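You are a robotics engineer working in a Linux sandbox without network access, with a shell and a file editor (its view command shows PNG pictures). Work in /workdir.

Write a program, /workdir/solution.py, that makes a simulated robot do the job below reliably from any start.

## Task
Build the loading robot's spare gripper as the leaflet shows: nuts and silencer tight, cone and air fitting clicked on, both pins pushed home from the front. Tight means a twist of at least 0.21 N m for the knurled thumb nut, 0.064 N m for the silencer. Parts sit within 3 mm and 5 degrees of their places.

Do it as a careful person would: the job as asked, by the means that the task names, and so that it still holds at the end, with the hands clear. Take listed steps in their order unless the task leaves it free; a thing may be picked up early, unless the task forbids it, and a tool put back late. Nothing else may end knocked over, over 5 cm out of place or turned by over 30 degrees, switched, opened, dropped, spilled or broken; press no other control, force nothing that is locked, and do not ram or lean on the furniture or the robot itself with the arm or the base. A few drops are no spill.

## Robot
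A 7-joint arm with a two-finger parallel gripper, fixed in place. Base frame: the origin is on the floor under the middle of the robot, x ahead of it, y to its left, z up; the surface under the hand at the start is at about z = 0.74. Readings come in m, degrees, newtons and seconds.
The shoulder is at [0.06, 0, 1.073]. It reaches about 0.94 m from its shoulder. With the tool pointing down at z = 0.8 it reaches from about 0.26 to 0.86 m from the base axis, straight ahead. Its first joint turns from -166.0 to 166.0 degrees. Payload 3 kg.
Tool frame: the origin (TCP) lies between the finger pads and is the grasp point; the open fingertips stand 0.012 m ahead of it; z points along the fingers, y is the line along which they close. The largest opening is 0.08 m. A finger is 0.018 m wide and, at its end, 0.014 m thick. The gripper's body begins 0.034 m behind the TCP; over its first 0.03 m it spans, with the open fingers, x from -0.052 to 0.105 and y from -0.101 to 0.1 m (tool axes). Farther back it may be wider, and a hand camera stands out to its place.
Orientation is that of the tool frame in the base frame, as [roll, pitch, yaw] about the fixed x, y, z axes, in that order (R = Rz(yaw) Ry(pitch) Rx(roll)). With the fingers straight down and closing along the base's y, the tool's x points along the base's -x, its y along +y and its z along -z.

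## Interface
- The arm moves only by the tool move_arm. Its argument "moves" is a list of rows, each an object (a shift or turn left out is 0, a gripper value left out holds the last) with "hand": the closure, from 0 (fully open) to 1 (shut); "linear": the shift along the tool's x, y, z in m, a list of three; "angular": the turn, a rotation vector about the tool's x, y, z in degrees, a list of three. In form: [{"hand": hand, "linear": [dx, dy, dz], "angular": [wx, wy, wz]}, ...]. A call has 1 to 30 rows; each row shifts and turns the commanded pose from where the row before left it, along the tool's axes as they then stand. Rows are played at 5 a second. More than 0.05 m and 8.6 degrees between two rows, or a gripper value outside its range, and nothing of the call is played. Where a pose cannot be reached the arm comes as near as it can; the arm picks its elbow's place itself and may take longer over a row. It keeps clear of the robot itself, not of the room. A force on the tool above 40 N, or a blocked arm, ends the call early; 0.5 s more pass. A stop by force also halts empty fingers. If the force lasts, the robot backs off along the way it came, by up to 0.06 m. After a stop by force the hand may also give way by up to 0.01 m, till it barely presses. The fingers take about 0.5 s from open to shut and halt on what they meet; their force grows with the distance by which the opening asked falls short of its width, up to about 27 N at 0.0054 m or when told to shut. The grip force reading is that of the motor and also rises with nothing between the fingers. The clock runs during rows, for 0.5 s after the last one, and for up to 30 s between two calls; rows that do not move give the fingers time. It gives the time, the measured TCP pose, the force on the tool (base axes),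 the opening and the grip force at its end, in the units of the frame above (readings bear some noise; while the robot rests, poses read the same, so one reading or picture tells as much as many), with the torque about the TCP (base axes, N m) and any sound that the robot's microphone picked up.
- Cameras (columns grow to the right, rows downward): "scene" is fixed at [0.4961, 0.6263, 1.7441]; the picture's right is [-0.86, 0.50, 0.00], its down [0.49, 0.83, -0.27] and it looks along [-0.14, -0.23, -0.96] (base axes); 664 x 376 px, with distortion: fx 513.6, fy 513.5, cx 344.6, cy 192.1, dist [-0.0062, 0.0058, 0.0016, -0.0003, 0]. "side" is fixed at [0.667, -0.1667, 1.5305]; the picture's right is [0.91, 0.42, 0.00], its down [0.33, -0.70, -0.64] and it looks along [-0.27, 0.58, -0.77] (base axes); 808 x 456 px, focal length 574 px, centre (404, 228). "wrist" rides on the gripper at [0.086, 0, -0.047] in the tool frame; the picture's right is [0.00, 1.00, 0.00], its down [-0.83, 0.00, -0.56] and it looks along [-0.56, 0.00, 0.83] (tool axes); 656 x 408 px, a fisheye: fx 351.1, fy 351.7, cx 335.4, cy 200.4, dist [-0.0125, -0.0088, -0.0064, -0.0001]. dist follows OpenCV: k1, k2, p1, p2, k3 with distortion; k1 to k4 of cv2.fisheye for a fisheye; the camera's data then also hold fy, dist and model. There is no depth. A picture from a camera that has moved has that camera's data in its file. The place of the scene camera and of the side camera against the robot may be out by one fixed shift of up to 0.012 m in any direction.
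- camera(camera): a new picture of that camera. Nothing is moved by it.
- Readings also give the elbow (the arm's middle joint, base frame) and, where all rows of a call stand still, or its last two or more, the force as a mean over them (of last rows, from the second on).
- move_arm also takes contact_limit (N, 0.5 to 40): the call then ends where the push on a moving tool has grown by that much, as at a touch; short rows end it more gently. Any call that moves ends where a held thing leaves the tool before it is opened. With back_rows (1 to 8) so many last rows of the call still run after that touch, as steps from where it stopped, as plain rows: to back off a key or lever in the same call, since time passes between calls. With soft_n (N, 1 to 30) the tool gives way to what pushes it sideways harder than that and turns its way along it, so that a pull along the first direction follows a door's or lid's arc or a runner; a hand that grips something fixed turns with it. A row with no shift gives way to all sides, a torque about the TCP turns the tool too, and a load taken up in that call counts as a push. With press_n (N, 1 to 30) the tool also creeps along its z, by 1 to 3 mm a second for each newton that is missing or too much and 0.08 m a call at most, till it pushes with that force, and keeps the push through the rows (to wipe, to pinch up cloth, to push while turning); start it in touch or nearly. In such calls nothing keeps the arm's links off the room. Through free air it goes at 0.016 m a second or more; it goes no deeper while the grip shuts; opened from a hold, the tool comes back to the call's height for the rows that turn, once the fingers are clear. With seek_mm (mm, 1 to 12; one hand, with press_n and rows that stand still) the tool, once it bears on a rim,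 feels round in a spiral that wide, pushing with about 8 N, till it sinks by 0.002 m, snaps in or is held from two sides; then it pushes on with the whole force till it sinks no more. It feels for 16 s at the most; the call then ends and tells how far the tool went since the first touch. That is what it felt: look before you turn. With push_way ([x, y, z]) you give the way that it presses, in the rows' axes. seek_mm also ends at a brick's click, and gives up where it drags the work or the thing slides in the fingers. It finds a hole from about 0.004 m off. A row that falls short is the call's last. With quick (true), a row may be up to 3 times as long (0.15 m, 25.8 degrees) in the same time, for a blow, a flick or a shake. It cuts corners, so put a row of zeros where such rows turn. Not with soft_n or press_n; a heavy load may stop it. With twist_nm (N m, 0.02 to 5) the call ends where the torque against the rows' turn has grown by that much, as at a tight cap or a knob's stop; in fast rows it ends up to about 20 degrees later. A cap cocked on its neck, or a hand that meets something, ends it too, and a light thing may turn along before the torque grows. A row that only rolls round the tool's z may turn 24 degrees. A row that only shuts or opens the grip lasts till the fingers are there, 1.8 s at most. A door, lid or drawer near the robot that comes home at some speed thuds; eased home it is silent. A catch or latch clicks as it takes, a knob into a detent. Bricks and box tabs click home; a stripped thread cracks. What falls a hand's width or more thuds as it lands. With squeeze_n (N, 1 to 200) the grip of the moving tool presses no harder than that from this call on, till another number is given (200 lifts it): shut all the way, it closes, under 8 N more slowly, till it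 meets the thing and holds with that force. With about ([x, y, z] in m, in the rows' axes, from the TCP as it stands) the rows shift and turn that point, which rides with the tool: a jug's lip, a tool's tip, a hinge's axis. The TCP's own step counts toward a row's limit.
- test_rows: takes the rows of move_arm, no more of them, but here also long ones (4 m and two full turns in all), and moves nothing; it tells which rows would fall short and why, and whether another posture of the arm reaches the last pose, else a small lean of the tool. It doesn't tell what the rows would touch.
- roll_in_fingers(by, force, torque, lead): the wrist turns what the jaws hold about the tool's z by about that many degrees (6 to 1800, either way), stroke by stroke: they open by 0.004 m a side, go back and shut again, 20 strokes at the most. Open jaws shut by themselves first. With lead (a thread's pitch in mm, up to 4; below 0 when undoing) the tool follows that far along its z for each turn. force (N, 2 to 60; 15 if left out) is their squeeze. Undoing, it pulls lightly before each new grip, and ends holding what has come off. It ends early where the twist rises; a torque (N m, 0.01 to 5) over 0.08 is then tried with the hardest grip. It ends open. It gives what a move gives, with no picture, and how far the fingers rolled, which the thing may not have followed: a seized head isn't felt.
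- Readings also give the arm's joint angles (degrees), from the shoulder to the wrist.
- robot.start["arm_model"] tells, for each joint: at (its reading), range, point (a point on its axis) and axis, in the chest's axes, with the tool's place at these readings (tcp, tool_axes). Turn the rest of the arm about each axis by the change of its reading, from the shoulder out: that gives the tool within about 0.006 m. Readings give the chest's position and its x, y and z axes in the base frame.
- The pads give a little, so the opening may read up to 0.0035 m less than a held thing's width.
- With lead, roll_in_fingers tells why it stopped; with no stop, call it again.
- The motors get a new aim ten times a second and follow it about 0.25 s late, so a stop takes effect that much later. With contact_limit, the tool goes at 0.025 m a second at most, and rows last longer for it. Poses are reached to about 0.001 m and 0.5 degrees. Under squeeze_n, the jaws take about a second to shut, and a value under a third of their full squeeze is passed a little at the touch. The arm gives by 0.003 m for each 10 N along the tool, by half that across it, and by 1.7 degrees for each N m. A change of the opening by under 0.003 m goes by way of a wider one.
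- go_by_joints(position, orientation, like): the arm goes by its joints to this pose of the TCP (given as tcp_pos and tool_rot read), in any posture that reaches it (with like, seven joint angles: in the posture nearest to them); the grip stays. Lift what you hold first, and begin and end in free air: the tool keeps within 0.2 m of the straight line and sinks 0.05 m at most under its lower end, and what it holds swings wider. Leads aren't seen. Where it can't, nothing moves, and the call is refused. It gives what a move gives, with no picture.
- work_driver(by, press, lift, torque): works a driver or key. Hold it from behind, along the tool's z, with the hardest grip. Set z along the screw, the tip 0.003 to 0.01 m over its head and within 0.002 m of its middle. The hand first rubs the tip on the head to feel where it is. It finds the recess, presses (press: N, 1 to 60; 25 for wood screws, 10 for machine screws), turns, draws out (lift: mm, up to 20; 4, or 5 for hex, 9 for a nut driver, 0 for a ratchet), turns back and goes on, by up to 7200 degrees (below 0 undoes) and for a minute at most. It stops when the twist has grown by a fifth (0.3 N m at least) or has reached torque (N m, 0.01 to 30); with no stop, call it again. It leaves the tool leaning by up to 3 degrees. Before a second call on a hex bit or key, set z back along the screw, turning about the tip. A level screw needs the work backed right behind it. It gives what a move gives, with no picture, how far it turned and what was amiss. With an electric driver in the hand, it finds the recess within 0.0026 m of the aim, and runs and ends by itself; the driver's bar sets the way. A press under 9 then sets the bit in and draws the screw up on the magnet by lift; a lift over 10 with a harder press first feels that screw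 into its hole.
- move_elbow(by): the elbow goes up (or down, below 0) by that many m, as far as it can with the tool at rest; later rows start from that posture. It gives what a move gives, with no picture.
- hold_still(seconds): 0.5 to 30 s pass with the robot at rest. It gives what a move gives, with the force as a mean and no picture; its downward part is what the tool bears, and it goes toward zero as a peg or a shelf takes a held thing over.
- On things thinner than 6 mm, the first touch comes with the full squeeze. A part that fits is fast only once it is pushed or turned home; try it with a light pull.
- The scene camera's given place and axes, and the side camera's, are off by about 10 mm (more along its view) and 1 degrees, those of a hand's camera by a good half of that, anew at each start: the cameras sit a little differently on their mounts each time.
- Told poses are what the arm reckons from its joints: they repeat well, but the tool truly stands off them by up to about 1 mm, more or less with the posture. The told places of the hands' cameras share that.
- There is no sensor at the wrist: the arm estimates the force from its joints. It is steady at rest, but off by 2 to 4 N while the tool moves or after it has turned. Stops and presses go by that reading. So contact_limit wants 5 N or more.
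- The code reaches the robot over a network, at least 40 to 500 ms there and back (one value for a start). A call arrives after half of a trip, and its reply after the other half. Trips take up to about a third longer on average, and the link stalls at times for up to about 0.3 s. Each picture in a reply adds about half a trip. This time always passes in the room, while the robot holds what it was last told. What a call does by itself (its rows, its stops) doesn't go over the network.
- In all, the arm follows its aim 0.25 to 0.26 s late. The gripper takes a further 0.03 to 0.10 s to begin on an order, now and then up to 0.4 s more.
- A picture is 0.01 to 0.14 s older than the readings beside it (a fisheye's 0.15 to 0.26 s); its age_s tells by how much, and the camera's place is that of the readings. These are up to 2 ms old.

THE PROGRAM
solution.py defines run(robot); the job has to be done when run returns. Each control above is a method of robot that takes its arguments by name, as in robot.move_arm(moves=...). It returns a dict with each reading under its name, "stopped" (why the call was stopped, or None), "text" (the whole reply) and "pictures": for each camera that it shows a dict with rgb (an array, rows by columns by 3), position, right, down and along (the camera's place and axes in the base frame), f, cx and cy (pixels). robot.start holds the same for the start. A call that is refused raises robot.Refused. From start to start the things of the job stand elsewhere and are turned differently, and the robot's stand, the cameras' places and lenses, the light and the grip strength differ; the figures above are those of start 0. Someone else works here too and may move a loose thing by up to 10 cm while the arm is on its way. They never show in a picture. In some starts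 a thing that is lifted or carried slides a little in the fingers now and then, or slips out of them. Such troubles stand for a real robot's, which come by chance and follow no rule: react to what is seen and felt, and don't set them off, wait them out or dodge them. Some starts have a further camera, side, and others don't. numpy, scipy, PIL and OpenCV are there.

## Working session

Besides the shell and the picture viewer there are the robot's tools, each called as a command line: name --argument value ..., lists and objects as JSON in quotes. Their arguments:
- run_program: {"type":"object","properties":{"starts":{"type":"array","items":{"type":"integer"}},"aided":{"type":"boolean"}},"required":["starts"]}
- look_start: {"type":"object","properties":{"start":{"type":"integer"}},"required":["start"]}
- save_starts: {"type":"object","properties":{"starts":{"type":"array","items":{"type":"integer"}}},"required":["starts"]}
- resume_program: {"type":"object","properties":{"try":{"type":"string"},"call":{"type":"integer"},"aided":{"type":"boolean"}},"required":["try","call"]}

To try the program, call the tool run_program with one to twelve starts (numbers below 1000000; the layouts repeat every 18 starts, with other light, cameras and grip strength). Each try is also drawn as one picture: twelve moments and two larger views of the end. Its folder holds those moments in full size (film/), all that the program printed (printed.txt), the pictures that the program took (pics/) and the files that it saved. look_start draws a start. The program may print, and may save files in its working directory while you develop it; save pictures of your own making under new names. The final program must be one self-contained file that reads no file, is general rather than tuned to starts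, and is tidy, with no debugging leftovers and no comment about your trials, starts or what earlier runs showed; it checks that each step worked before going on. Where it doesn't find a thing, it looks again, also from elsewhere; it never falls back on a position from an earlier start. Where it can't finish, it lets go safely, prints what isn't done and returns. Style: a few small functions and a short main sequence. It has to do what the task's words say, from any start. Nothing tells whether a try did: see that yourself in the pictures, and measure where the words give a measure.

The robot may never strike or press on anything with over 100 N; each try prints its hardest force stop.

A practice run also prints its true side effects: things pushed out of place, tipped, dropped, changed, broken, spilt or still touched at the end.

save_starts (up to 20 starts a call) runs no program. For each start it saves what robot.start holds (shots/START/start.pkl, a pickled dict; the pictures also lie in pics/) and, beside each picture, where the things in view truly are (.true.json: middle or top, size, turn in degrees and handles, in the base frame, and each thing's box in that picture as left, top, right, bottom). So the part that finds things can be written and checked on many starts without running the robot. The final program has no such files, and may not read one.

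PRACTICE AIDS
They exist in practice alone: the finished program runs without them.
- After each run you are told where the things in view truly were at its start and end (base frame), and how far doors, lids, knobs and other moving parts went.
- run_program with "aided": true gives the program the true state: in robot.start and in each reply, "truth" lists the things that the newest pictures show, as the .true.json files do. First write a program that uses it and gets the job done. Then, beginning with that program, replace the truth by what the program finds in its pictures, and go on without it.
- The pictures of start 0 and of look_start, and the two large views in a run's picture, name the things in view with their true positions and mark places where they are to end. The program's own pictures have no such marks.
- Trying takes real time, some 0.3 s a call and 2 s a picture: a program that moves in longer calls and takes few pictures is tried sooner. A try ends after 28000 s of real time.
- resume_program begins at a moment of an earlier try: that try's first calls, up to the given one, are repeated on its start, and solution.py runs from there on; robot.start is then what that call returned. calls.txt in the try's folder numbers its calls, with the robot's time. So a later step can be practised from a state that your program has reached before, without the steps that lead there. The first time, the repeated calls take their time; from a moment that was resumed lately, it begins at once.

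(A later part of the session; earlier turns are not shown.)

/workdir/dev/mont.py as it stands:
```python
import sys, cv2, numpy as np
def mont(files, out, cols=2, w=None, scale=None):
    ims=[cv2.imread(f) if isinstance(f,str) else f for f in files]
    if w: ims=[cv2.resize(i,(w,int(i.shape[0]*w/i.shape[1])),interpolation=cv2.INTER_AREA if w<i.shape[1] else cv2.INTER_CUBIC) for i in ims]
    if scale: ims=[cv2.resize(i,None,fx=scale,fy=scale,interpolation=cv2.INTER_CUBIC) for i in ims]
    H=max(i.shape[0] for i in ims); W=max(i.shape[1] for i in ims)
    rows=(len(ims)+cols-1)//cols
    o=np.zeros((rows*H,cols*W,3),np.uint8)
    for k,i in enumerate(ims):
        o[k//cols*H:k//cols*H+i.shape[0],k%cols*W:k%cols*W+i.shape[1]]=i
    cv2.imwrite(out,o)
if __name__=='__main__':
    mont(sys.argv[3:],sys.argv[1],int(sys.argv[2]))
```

View /workdir/dev/m1.png

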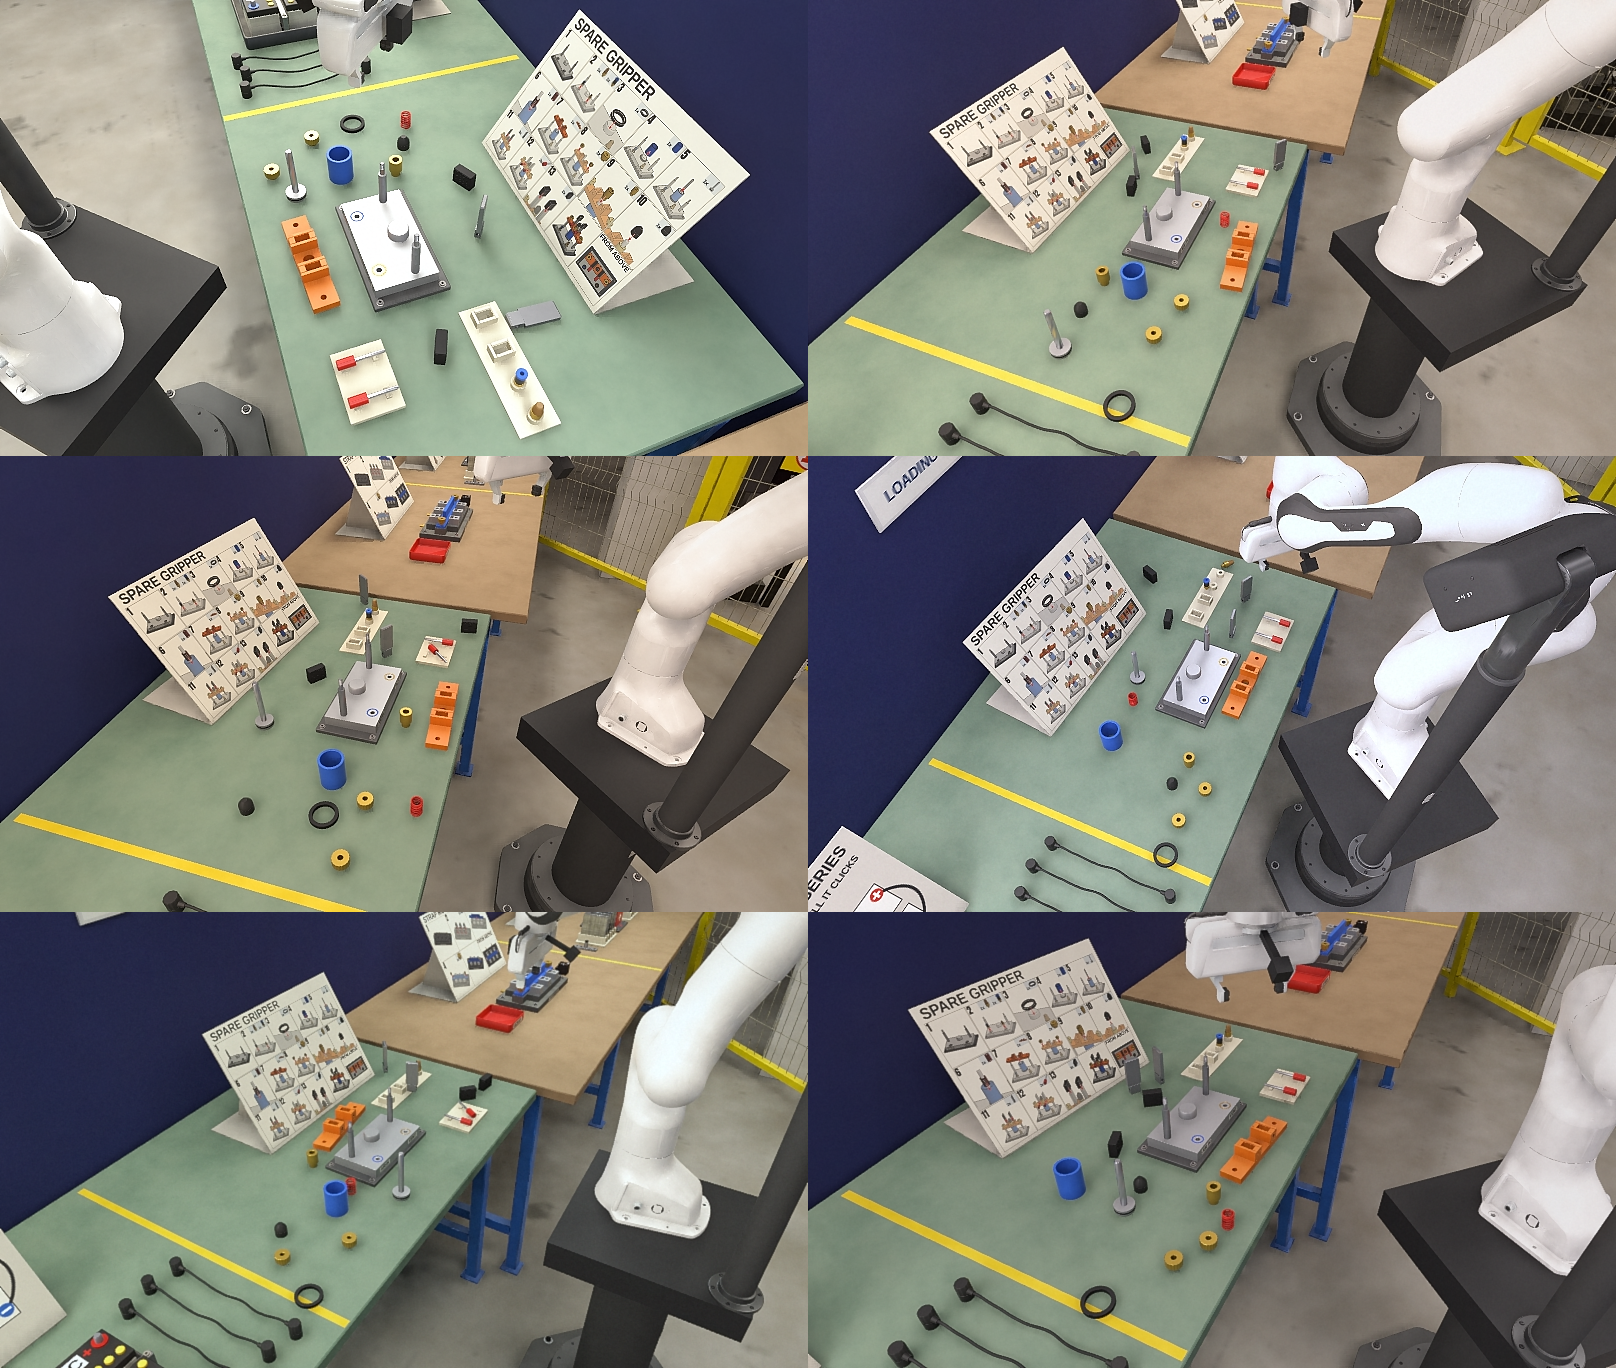

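View /workdir/dev/m2.png

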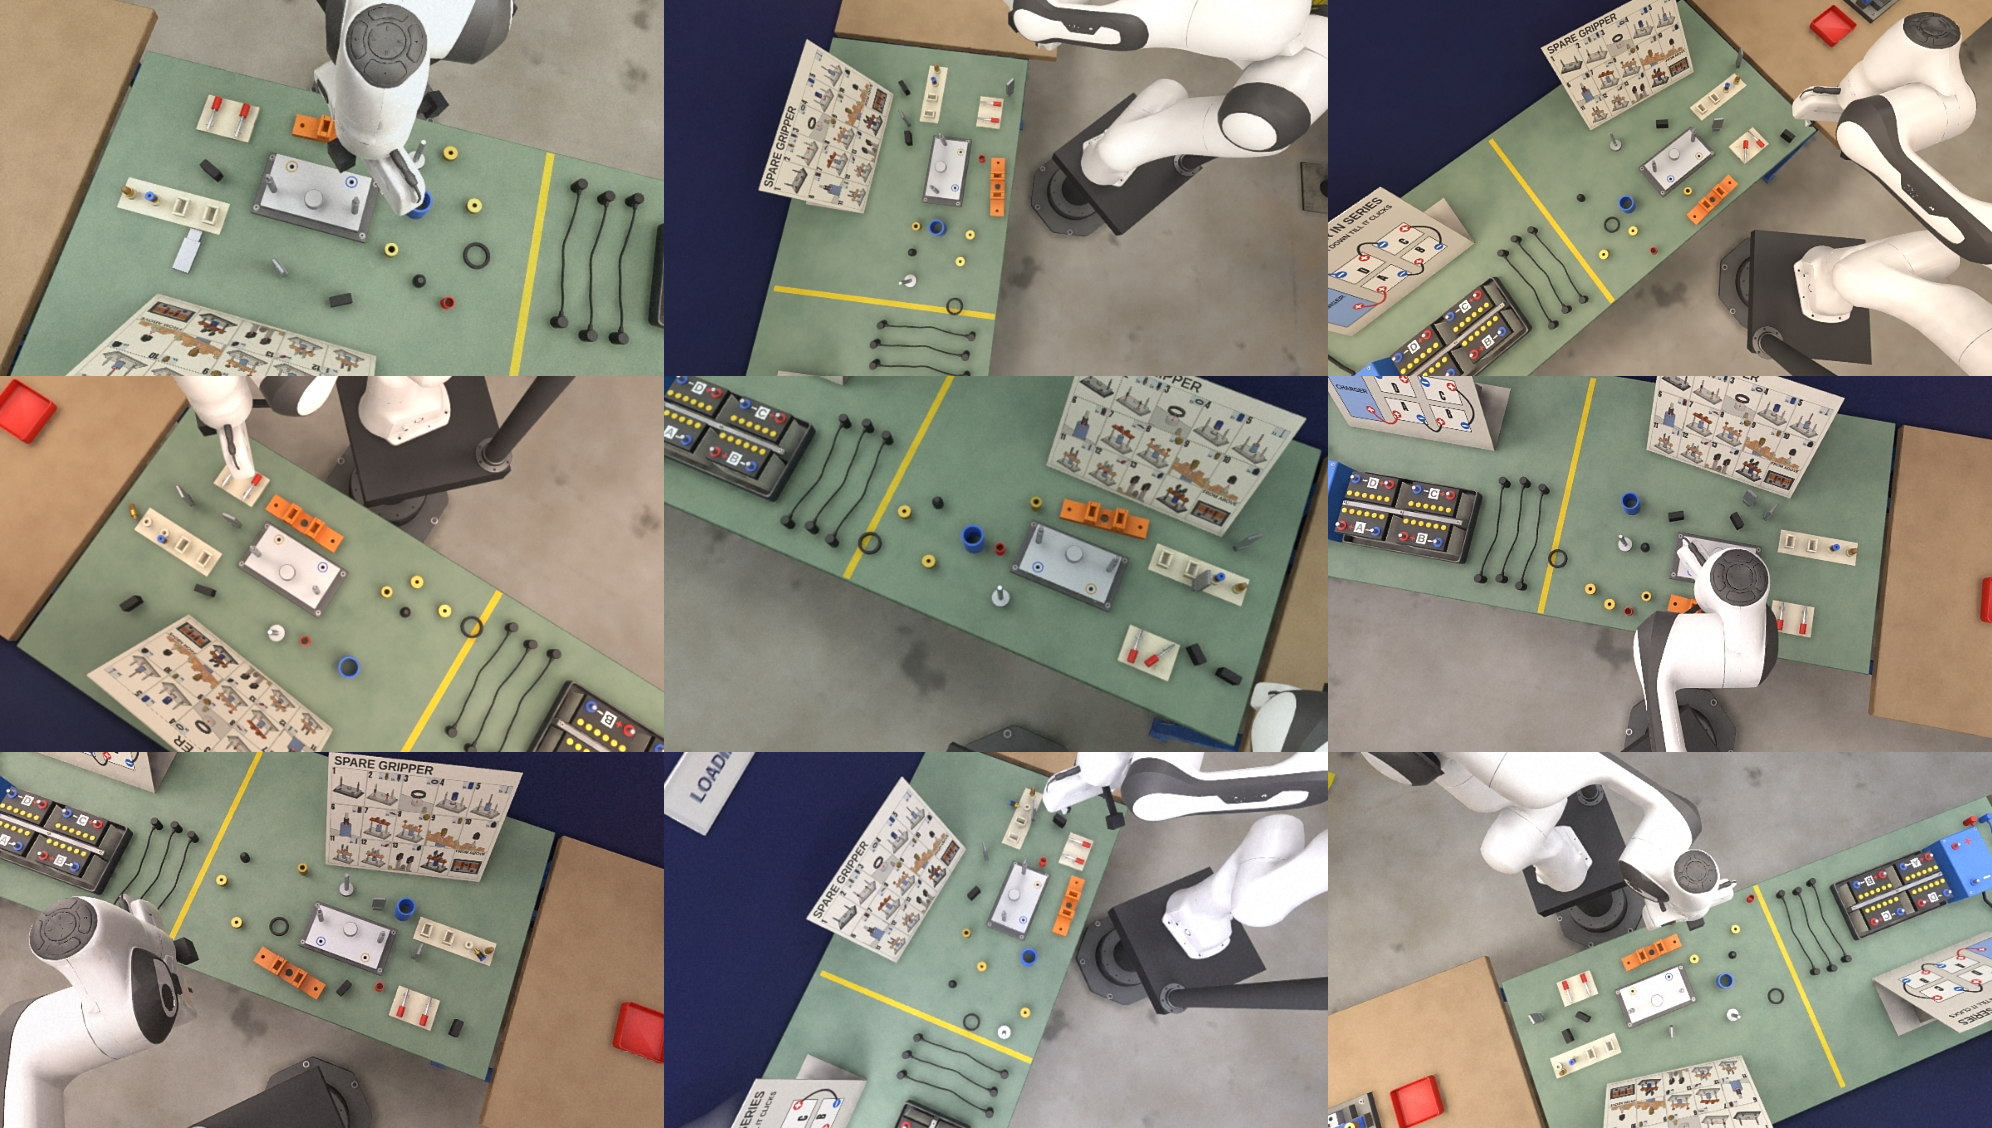

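```bash
cd /workdir && python3 -c "
import json,collections
D=collections.defaultdict(list)
for i in range(18):
    seen={}
    for c in ('scene','side','wrist'):
        for t in json.load(open(f'shots/{i}/pics/000_{c}.true.json'))['things']:
            seen[(t['name'],tuple(t['centre']))]=t
    for k,t in seen.items(): D[t['name']].append((i,t))
for n,l in D.items():
    print(n,len(l), l[0][1]['size'], set(tuple(sorted(t.keys())) for i,t in l))
    odd=[(i,t['tilt'],t['foot_top_z']) for i,t in l if t['tilt']!=l[0][1]['tilt'] or abs(t['foot_top_z'][0]-l[0][1]['foot_top_z'][0])>0.0015]
    print('    first',l[0][1]['tilt'],l[0][1]['foot_top_z'],'odd',odd)
    import numpy as np
    r=[np.hypot(t['centre'][0]-0.06,t['centre'][1]) for i,t in l]; print('    r',round(min(r),3),round(max(r),3), 'sizes',set(tuple(t['size']) for i,t in l))
"; python3 dev/mont.py dev/m2.png 3 shots/{9,10,11,12,13,14,15,16,17}/pics/000_scene.png
```

```text
seal collar 18 [0.051, 0.051, 0.008] {('box', 'centre', 'foot_top_z', 'name', 'size', 'tilt', 'yaw'), ('centre', 'foot_top_z', 'name', 'size', 'tilt', 'yaw')}
    first 0 [0.74, 0.748] odd []
    r 0.313 0.794 sizes {(0.051, 0.051, 0.008)}
cylinder barrel 18 [0.047, 0.047, 0.058] {('box', 'centre', 'foot_top_z', 'name', 'size', 'tilt', 'yaw')}
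    first 0 [0.74, 0.798] odd []
    r 0.437 0.789 sizes {(0.047, 0.047, 0.058)}
piston 18 [0.037, 0.037, 0.112] {('box', 'centre', 'foot_top_z', 'name', 'size', 'tilt', 'yaw'), ('centre', 'foot_top_z', 'name', 'size', 'tilt', 'yaw')}
    first 0 [0.74, 0.852] odd []
    r 0.431 0.818 sizes {(0.037, 0.037, 0.112)}
return spring 18 [0.021, 0.02, 0.032] {('box', 'centre', 'foot_top_z', 'name', 'size', 'tilt', 'yaw'), ('centre', 'foot_top_z', 'name', 'size', 'tilt', 'yaw')}
    first 0 [0.74, 0.772] odd []
    r 0.314 0.735 sizes {(0.021, 0.02, 0.032)}
gripper head 18 [0.192, 0.044, 0.036] {('box', 'centre', 'foot_top_z', 'name', 'size', 'tilt', 'yaw')}
    first 0 [0.74, 0.776] odd []
    r 0.329 0.674 sizes {(0.192, 0.044, 0.036)}
rod bush 18 [0.025, 0.025, 0.038] {('box', 'centre', 'foot_top_z', 'name', 'size', 'tilt', 'yaw')}
    first 0 [0.74, 0.778] odd []
    r 0.394 0.761 sizes {(0.025, 0.025, 0.038)}
gripper jaw 36 [0.012, 0.032, 0.085] {('box', 'centre', 'foot_top_z', 'name', 'size', 'tilt', 'yaw')}
    first 0 [0.74, 0.825] odd [(0, 92, [0.738, 0.753]), (4, 0, [0.744, 0.829]), (7, 0, [0.744, 0.829]), (12, 90, [0.74, 0.772])]
    r 0.35 0.787 sizes {(0.012, 0.032, 0.085)}
lock pin 36 [0.016, 0.074, 0.016] {('box', 'centre', 'foot_top_z', 'name', 'size', 'tilt', 'yaw')}
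    first 5 [0.747, 0.765] odd [(2, 0, [0.748, 0.764]), (4, 0, [0.748, 0.764]), (12, 0, [0.748, 0.764]), (14, 45, [0.736, 0.759]), (15, 6, [0.739, 0.763])]
    r 0.335 0.577 sizes {(0.016, 0.074, 0.016)}
jaw pad 36 [0.017, 0.041, 0.034] {('box', 'centre', 'foot_top_z', 'name', 'size', 'tilt', 'yaw'), ('centre', 'foot_top_z', 'name', 'size', 'tilt', 'yaw')}
    first 0 [0.74, 0.774] odd []
    r 0.33 0.779 sizes {(0.017, 0.041, 0.034)}
drive cone 18 [0.025, 0.025, 0.028] {('box', 'centre', 'foot_top_z', 'name', 'size', 'tilt', 'yaw')}
    first 0 [0.74, 0.768] odd []
    r 0.5 0.813 sizes {(0.025, 0.025, 0.028)}
knurled thumb nut 36 [0.029, 0.029, 0.021] {('box', 'centre', 'foot_top_z', 'name', 'size', 'tilt', 'yaw'), ('centre', 'foot_top_z', 'name', 'size', 'tilt', 'yaw')}
    first 0 [0.74, 0.761] odd []
    r 0.413 0.764 sizes {(0.029, 0.029, 0.021)}
air fitting 18 [0.017, 0.017, 0.036] {('box', 'centre', 'foot_top_z', 'name', 'size', 'tilt', 'yaw')}
    first 0 [0.747, 0.783] odd [(3, 0, [0.744, 0.78]), (6, 90, [0.741, 0.763]), (7, 90, [0.737, 0.759]), (9, 90, [0.737, 0.759]), (10, 0, [0.744, 0.78]), (15, 0, [0.744, 0.78])]
    r 0.535 0.774 sizes {(0.017, 0.017, 0.036)}
```

View /workdir/dev/m2.png

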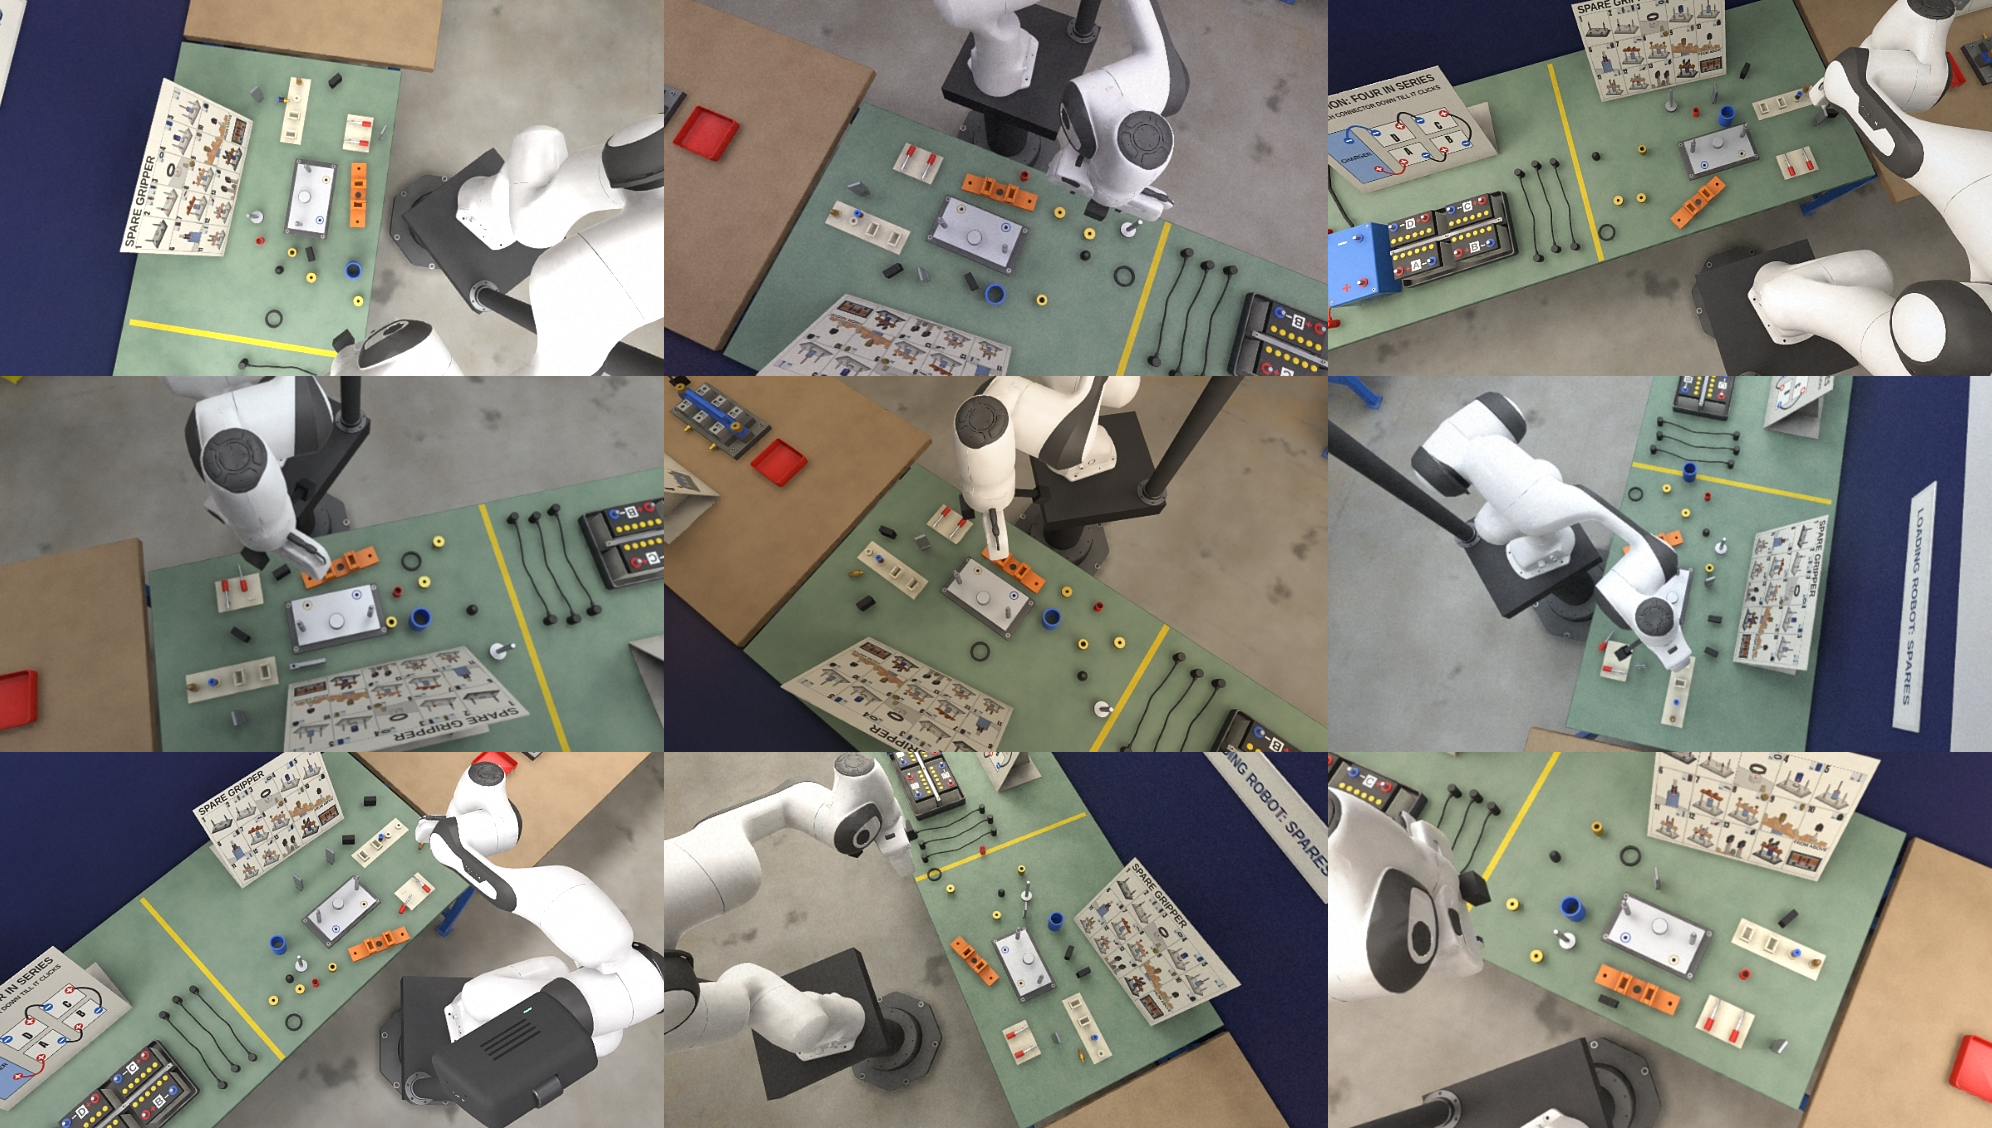

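```bash
cd /workdir && cat > dev/cam.py <<'E'
import numpy as np, cv2, json, pickle
def ray(p,uv):
    uv=np.asarray(uv,float).reshape(-1,1,2)
    K=np.array([[p['f'],0,p['cx']],[0,p.get('fy',p['f']),p['cy']],[0,0,1.]])
    if p.get('model')=='fisheye': n=cv2.fisheye.undistortPoints(uv,K,np.array(p['dist'],float))
    else: n=cv2.undistortPoints(uv,K,np.array(p.get('dist',[0,0,0,0,0]),float))
    n=n.reshape(-1,2)
    d=n[:,:1]*np.array(p['right'])+n[:,1:]*np.array(p['down'])+np.array(p['along'])
    return d/np.linalg.norm(d,axis=1,keepdims=True)
def onz(p,uv,z):
    d=ray(p,uv); o=np.array(p['position']); return o+d*((z-o[2])/d[:,2:])
E
python3 -c "
import sys; sys.path.insert(0,'dev')
from cam import *
s=pickle.load(open('shots/0/start.pkl','rb'))
p=s['pictures']['side']
b=onz(p,[(484,145),(597,314),(692,281)],0.742); print(b)
for z in (0.9,0.95,1.0): print(onz(p,[(580,10),(749,175)],z))
print(onz(p,[(381,195),(416,268),(398,236)],0.765))
"
```

```text
[[0.44759608 0.68913884 0.742     ]
 [0.74437366 0.39234605 0.742     ]
 [0.87254078 0.5213641  0.742     ]]
[[0.53150108 0.99053653 0.9       ]
 [0.8850236  0.62542658 0.9       ]]
[[0.54224644 0.89876519 0.95      ]
 [0.86773386 0.56260924 0.95      ]]
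[[0.55299179 0.80699386 1.        ]
 [0.85044413 0.49979191 1.        ]]
[[0.33009243 0.45932766 0.765     ]
 [0.45415457 0.33789963 0.765     ]
 [0.39882206 0.38611421 0.765     ]]
```

```bash
cd /workdir && cat > dev/lib0.py <<'E'
import numpy as np, cv2, pickle, json
from scipy.spatial.transform import Rotation as Rot

def rpy(r): return Rot.from_euler('xyz', r, degrees=True).as_matrix()
def rv(v): return Rot.from_rotvec(np.asarray(v, float), degrees=True).as_matrix()
def down(yaw, tilt=0.0):
    """camera looks toward azimuth yaw; tilt>0 swings the fingers toward that azimuth"""
    return rv([0, 0, yaw]) @ rv([0, -tilt, 0]) @ np.diag([-1., 1., -1.])
CAM = np.array([0.086, 0, -0.047]); ALONG = np.array([-0.5629, 0, 0.8265])

class Arm:
    def __init__(s, robot):
        s.r = robot; s.take(robot.start); s.n = 0
    def take(s, o):
        s.o = o
        if 'tcp_pos' in o:
            s.p = np.array(o['tcp_pos']); s.R = rpy(o['tool_rot'])
        return o
    def rows(s, poses, step=0.045, turn=8.0, hand=None):
        p, R, out = s.p, s.R, []
        for q, Q in poses:
            q = np.asarray(q, float)
            w = Rot.from_matrix(R.T @ Q).as_rotvec(degrees=True)
            n = max(1, int(np.ceil(max(np.linalg.norm(q - p) / step, np.linalg.norm(w) / turn))))
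            for i in range(n):
                Ri = R @ rv(w * i / n)
                row = {'linear': (Ri.T @ (q - p) / n).tolist(), 'angular': (w / n).tolist()}
                if hand is not None: row['hand'] = hand
                out.append(row)
            p, R = q, Q
        return out
    def go(s, *poses, step=0.045, turn=8.0, hand=None, **kw):
        rows = s.rows(poses, step, turn, hand)
        for i in range(0, len(rows), 30):
            o = s.take(s.r.move_arm(moves=rows[i:i + 30], **kw))
            if o['stopped']: print('STOPPED', o['text']); break
        return o
    def snap(s, name):
        o = s.r.camera(camera='wrist'); p = o['pictures']['wrist']
        pickle.dump({'pic': p, 'p': s.p, 'R': s.R, 'truth': o.get('truth')}, open(name + '.pkl', 'wb'))
        cv2.imwrite(name + '.png', p['rgb'][..., ::-1])
        return p
    def view(s, target, dist, yaw, tilt):
        R = down(yaw, tilt)
        return np.asarray(target) - R @ ALONG * dist - R @ CAM, R
E
cat > dev/e1.py <<'E'
def run(robot):
    a = Arm(robot)
    c = np.array([0.65, 0.605, 0.866]); right = np.array([0.707, -0.707, 0]); up = np.array([0.39, 0.39, 0.835])
    o = a.go(a.view(c, 0.3, 45, 23)); print(o['text']); print(o.keys(), o['pictures'].keys())
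    o = a.snap('all')
    o = robot.camera(camera='wrist'); print(o['text'], o.keys())
    for j, v in enumerate((0.07, 0.0, -0.075)):
        for i, u in enumerate((-0.15, -0.05, 0.05, 0.15)[::1 if j != 1 else -1]):
            P = a.view(c + u * right + v * up, 0.145, 45, 23 if j < 2 else 15)
            o = a.go(P); print(P[0], o['tcp_pos'], o['tool_rot'], o['t'])
            a.snap('leaf_%d_%d' % (j, i if j != 1 else 3 - i))
    a.go(a.view(c, 0.3, 45, 23))
E
cat dev/lib0.py dev/e1.py > solution.py
```

```text
(no output)
```

run_program --starts '[0]' --aided true

```text
start 0: the program ran to its end; ended at 36 s after 28 calls; force stops 0; side effects: none; picture: runs/002_start0/film.png
truly, at the start (base frame, m): seal collar middle [0.194, 0.629, 0.744], turned -111.0 degrees; cylinder barrel middle [0.245, 0.49, 0.769], turned 55.0 degrees; piston middle [0.196, 0.409, 0.796], turned 138.0 degrees; return spring middle [0.294, 0.675, 0.756], turned -70.0 degrees; gripper head middle [0.297, 0.286, 0.758], turned -42.0 degrees; rod bush middle [0.335, 0.54, 0.759], turned -78.0 degrees; gripper jaw middle [0.53, 0.47, 0.782], turned -171.0 degrees; lock pin middle [0.459, 0.163, 0.756], turned -45.0 degrees; jaw pad middle [0.462, 0.572, 0.757], turned -108.0 degrees; gripper jaw middle [0.665, 0.347, 0.745], turned -139.0 degrees; lock pin middle [0.502, 0.121, 0.756], turned -45.0 degrees; jaw pad middle [0.557, 0.229, 0.757], turned -160.0 degrees; drive cone middle [0.317, 0.615, 0.754], turned -50.0 degrees; knurled thumb nut middle [0.129, 0.432, 0.75], turned -36.0 degrees; knurled thumb nut middle [0.148, 0.546, 0.75], turned -10.0 degrees; air fitting middle [0.679, 0.226, 0.765], turned -45.0 degrees
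truly, at the end (base frame, m): seal collar middle [0.194, 0.629, 0.744], turned -111.0 degrees; cylinder barrel middle [0.245, 0.49, 0.769], turned 55.0 degrees; piston middle [0.196, 0.409, 0.796], turned 138.0 degrees; return spring middle [0.294, 0.675, 0.756], turned -70.0 degrees; gripper head middle [0.297, 0.286, 0.758], turned -42.0 degrees; rod bush middle [0.335, 0.54, 0.759], turned -78.0 degrees; gripper jaw middle [0.53, 0.47, 0.782], turned -171.0 degrees; lock pin middle [0.459, 0.163, 0.756], turned -45.0 degrees; jaw pad middle [0.462, 0.572, 0.757], turned -108.0 degrees; gripper jaw middle [0.665, 0.347, 0.745], turned -139.0 degrees; lock pin middle [0.502, 0.121, 0.756], turned -45.0 degrees; jaw pad middle [0.557, 0.229, 0.757], turned -160.0 degrees; drive cone middle [0.317, 0.615, 0.754], turned -50.0 degrees; knurled thumb nut middle [0.129, 0.432, 0.75], turned -36.0 degrees; knurled thumb nut middle [0.148, 0.546, 0.75], turned -10.0 degrees; air fitting middle [0.679, 0.226, 0.765], turned -45.0 degrees
t: 2.1
tcp_pos: [0.5405, 0.4957, 1.0187]
tool_rot: [179.9, 22.9, -135.0]
wrist_force: [-2.6, -0.4, 0.3]
wrist_torque: [0.08, -0.31, 0.23]
gripper_width: 0.0799
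grip_force: 0.1
joint angles: [45.0, 18.0, 0.9, 110.2, -1.0, 28.9, 1.6]
elbow: [0.1839, 0.126, 1.3479]
joints allow a turn about the tool's z of: [150.0, -240.0]
chest position: [-0.0001, 0.0002, 1.0729]
chest axes: [[1.0, 0.0, 0.0001], [0.0, 1.0, 0.0], [-0.0001, 0.0, 1.0]]
dict_keys(['stopped', 'text', 't', 'tcp_pos', 'tool_rot', 'wrist_force', 'wrist_torque', 'gripper_width', 'grip_force', 'joint angles', 'elbow', "joints allow a turn about the tool's z of", 'chest position', 'chest axes', 'truth', 'pictures']) dict_keys([])
taken dict_keys(['stopped', 'text', 'taken', 'truth', 'pictures'])
[0.55397504 0.72107504 0.99321308] [0.5542, 0.721, 0.9927] [179.9, 23.0, -135.2] 5.7
[0.62467504 0.65037504 0.99321308] [0.6247, 0.6511, 0.994] [-179.8, 23.2, -135.0] 8.1
[0.69537504 0.57967504 0.99321308] [0.6956, 0.5788, 0.9934] [179.7, 23.0, -135.0] 10.3
[0.76607504 0.50897504 0.99321308] [0.7664, 0.51, 0.9941] [-179.7, 23.1, -134.7] 12.4
[0.73877504 0.48167504 0.93476308] [0.7387, 0.481, 0.9349] [179.9, 23.1, -134.9] 14.2
[0.66807504 0.55237504 0.93476308] [0.6683, 0.5522, 0.934] [-179.8, 22.5, -135.1] 16.3
[0.59737504 0.62307504 0.93476308] [0.5972, 0.6237, 0.9368] [179.9, 23.0, -135.1] 19.1
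[0.52667504 0.69377504 0.93476308] [0.5276, 0.693, 0.9341] [179.9, 23.0, -135.1] 22.0
[0.50436015 0.67146015 0.87486895] [0.5037, 0.6722, 0.8739] [-179.8, 15.0, -135.0] 24.8
[0.57506015 0.60076015 0.87486895] [0.5749, 0.6012, 0.8744] [-180.0, 15.1, -135.0] 27.8
[0.64576015 0.53006015 0.87486895] [0.6469, 0.5304, 0.8751] [-180.0, 15.0, -135.0] 30.0
[0.71646015 0.45936015 0.87486895] [0.7155, 0.4596, 0.874] [-180.0, 15.0, -135.0] 32.3
```

```bash
cd /workdir && ls runs/002_start0 runs/002_start0/* | head -70; cat runs/002_start0/calls.txt | head; R=runs/002_start0; python3 dev/mont.py dev/m1.png 2 $R/leaf_0_*.png
```

```text
runs/002_start0/all.pkl
runs/002_start0/all.png
runs/002_start0/calls.txt
runs/002_start0/film.png
runs/002_start0/leaf_0_0.pkl
runs/002_start0/leaf_0_0.png
runs/002_start0/leaf_0_1.pkl
runs/002_start0/leaf_0_1.png
runs/002_start0/leaf_0_2.pkl
runs/002_start0/leaf_0_2.png
runs/002_start0/leaf_0_3.pkl
runs/002_start0/leaf_0_3.png
runs/002_start0/leaf_1_0.pkl
runs/002_start0/leaf_1_0.png
runs/002_start0/leaf_1_1.pkl
runs/002_start0/leaf_1_1.png
runs/002_start0/leaf_1_2.pkl
runs/002_start0/leaf_1_2.png
runs/002_start0/leaf_1_3.pkl
runs/002_start0/leaf_1_3.png
runs/002_start0/leaf_2_0.pkl
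runs/002_start0/leaf_2_0.png
runs/002_start0/leaf_2_1.pkl
runs/002_start0/leaf_2_1.png
runs/002_start0/leaf_2_2.pkl
runs/002_start0/leaf_2_2.png
runs/002_start0/leaf_2_3.pkl
runs/002_start0/leaf_2_3.png
runs/002_start0/printed.txt
runs/002_start0/solution.py

runs/002_start0:
all.pkl
all.png
calls.txt
film
film.png
leaf_0_0.pkl
leaf_0_0.png
leaf_0_1.pkl
leaf_0_1.png
leaf_0_2.pkl
leaf_0_2.png
leaf_0_3.pkl
leaf_0_3.png
leaf_1_0.pkl
leaf_1_0.png
leaf_1_1.pkl
leaf_1_1.png
leaf_1_2.pkl
leaf_1_2.png
leaf_1_3.pkl
leaf_1_3.png
leaf_2_0.pkl
leaf_2_0.png
leaf_2_1.pkl
leaf_2_1.png
leaf_2_2.pkl
leaf_2_2.png
leaf_2_3.pkl
leaf_2_3.png
pics
printed.txt
solution.py

runs/002_start0/film:
00_0s.png
01_6s.png
02_6s.png
03_11s.png
1 2.1 s move_arm
2 2.5 s camera
3 3.0 s camera
4 5.7 s move_arm
5 6.1 s camera
6 8.1 s move_arm
7 8.4 s camera
8 10.3 s move_arm
9 10.7 s camera
10 12.4 s move_arm
```

```bash
cd /workdir && cat > dev/leaf.py <<'E'
import pickle, cv2, numpy as np, glob
def proj(p,X):
    d=X-np.array(p['position']); c=np.stack([d@p['right'],d@p['down'],d@p['along']],-1)
    r=np.hypot(c[...,0],c[...,1]); th=np.arctan2(r,c[...,2]); k=p['dist']; t2=th*th
    td=th*(1+t2*(k[0]+t2*(k[1]+t2*(k[2]+t2*k[3]))))/np.maximum(r,1e-9)
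    return p['cx']+p['f']*c[...,0]*td, p['cy']+p['fy']*c[...,1]*td
c=np.array([0.65,0.605,0.866]); right=np.array([0.707,-0.707,0]); up=np.array([0.39,0.39,0.835])
for j,v in enumerate((0.07,0,-0.075)):
  out=[]
  for i,u in enumerate((-0.15,-0.05,0.05,0.15)):
    p=pickle.load(open(f'runs/002_start0/leaf_{j}_{i}.pkl','rb'))['pic']
    U,V=np.meshgrid(np.linspace(-0.085,0.085,850),np.linspace(0.07,-0.05,600))
    X=c+(U+u)[...,None]*right+(V+v)[...,None]*up
    x,y=proj(p,X)
    out.append(cv2.remap(p['rgb'][...,::-1],x.astype('f'),y.astype('f'),cv2.INTER_CUBIC))
  cv2.imwrite(f'dev/leaf{j}.png',np.vstack([np.hstack(out[:2]),np.hstack(out[2:])]))
E
python3 dev/leaf.py
```

```text
(no output)
```

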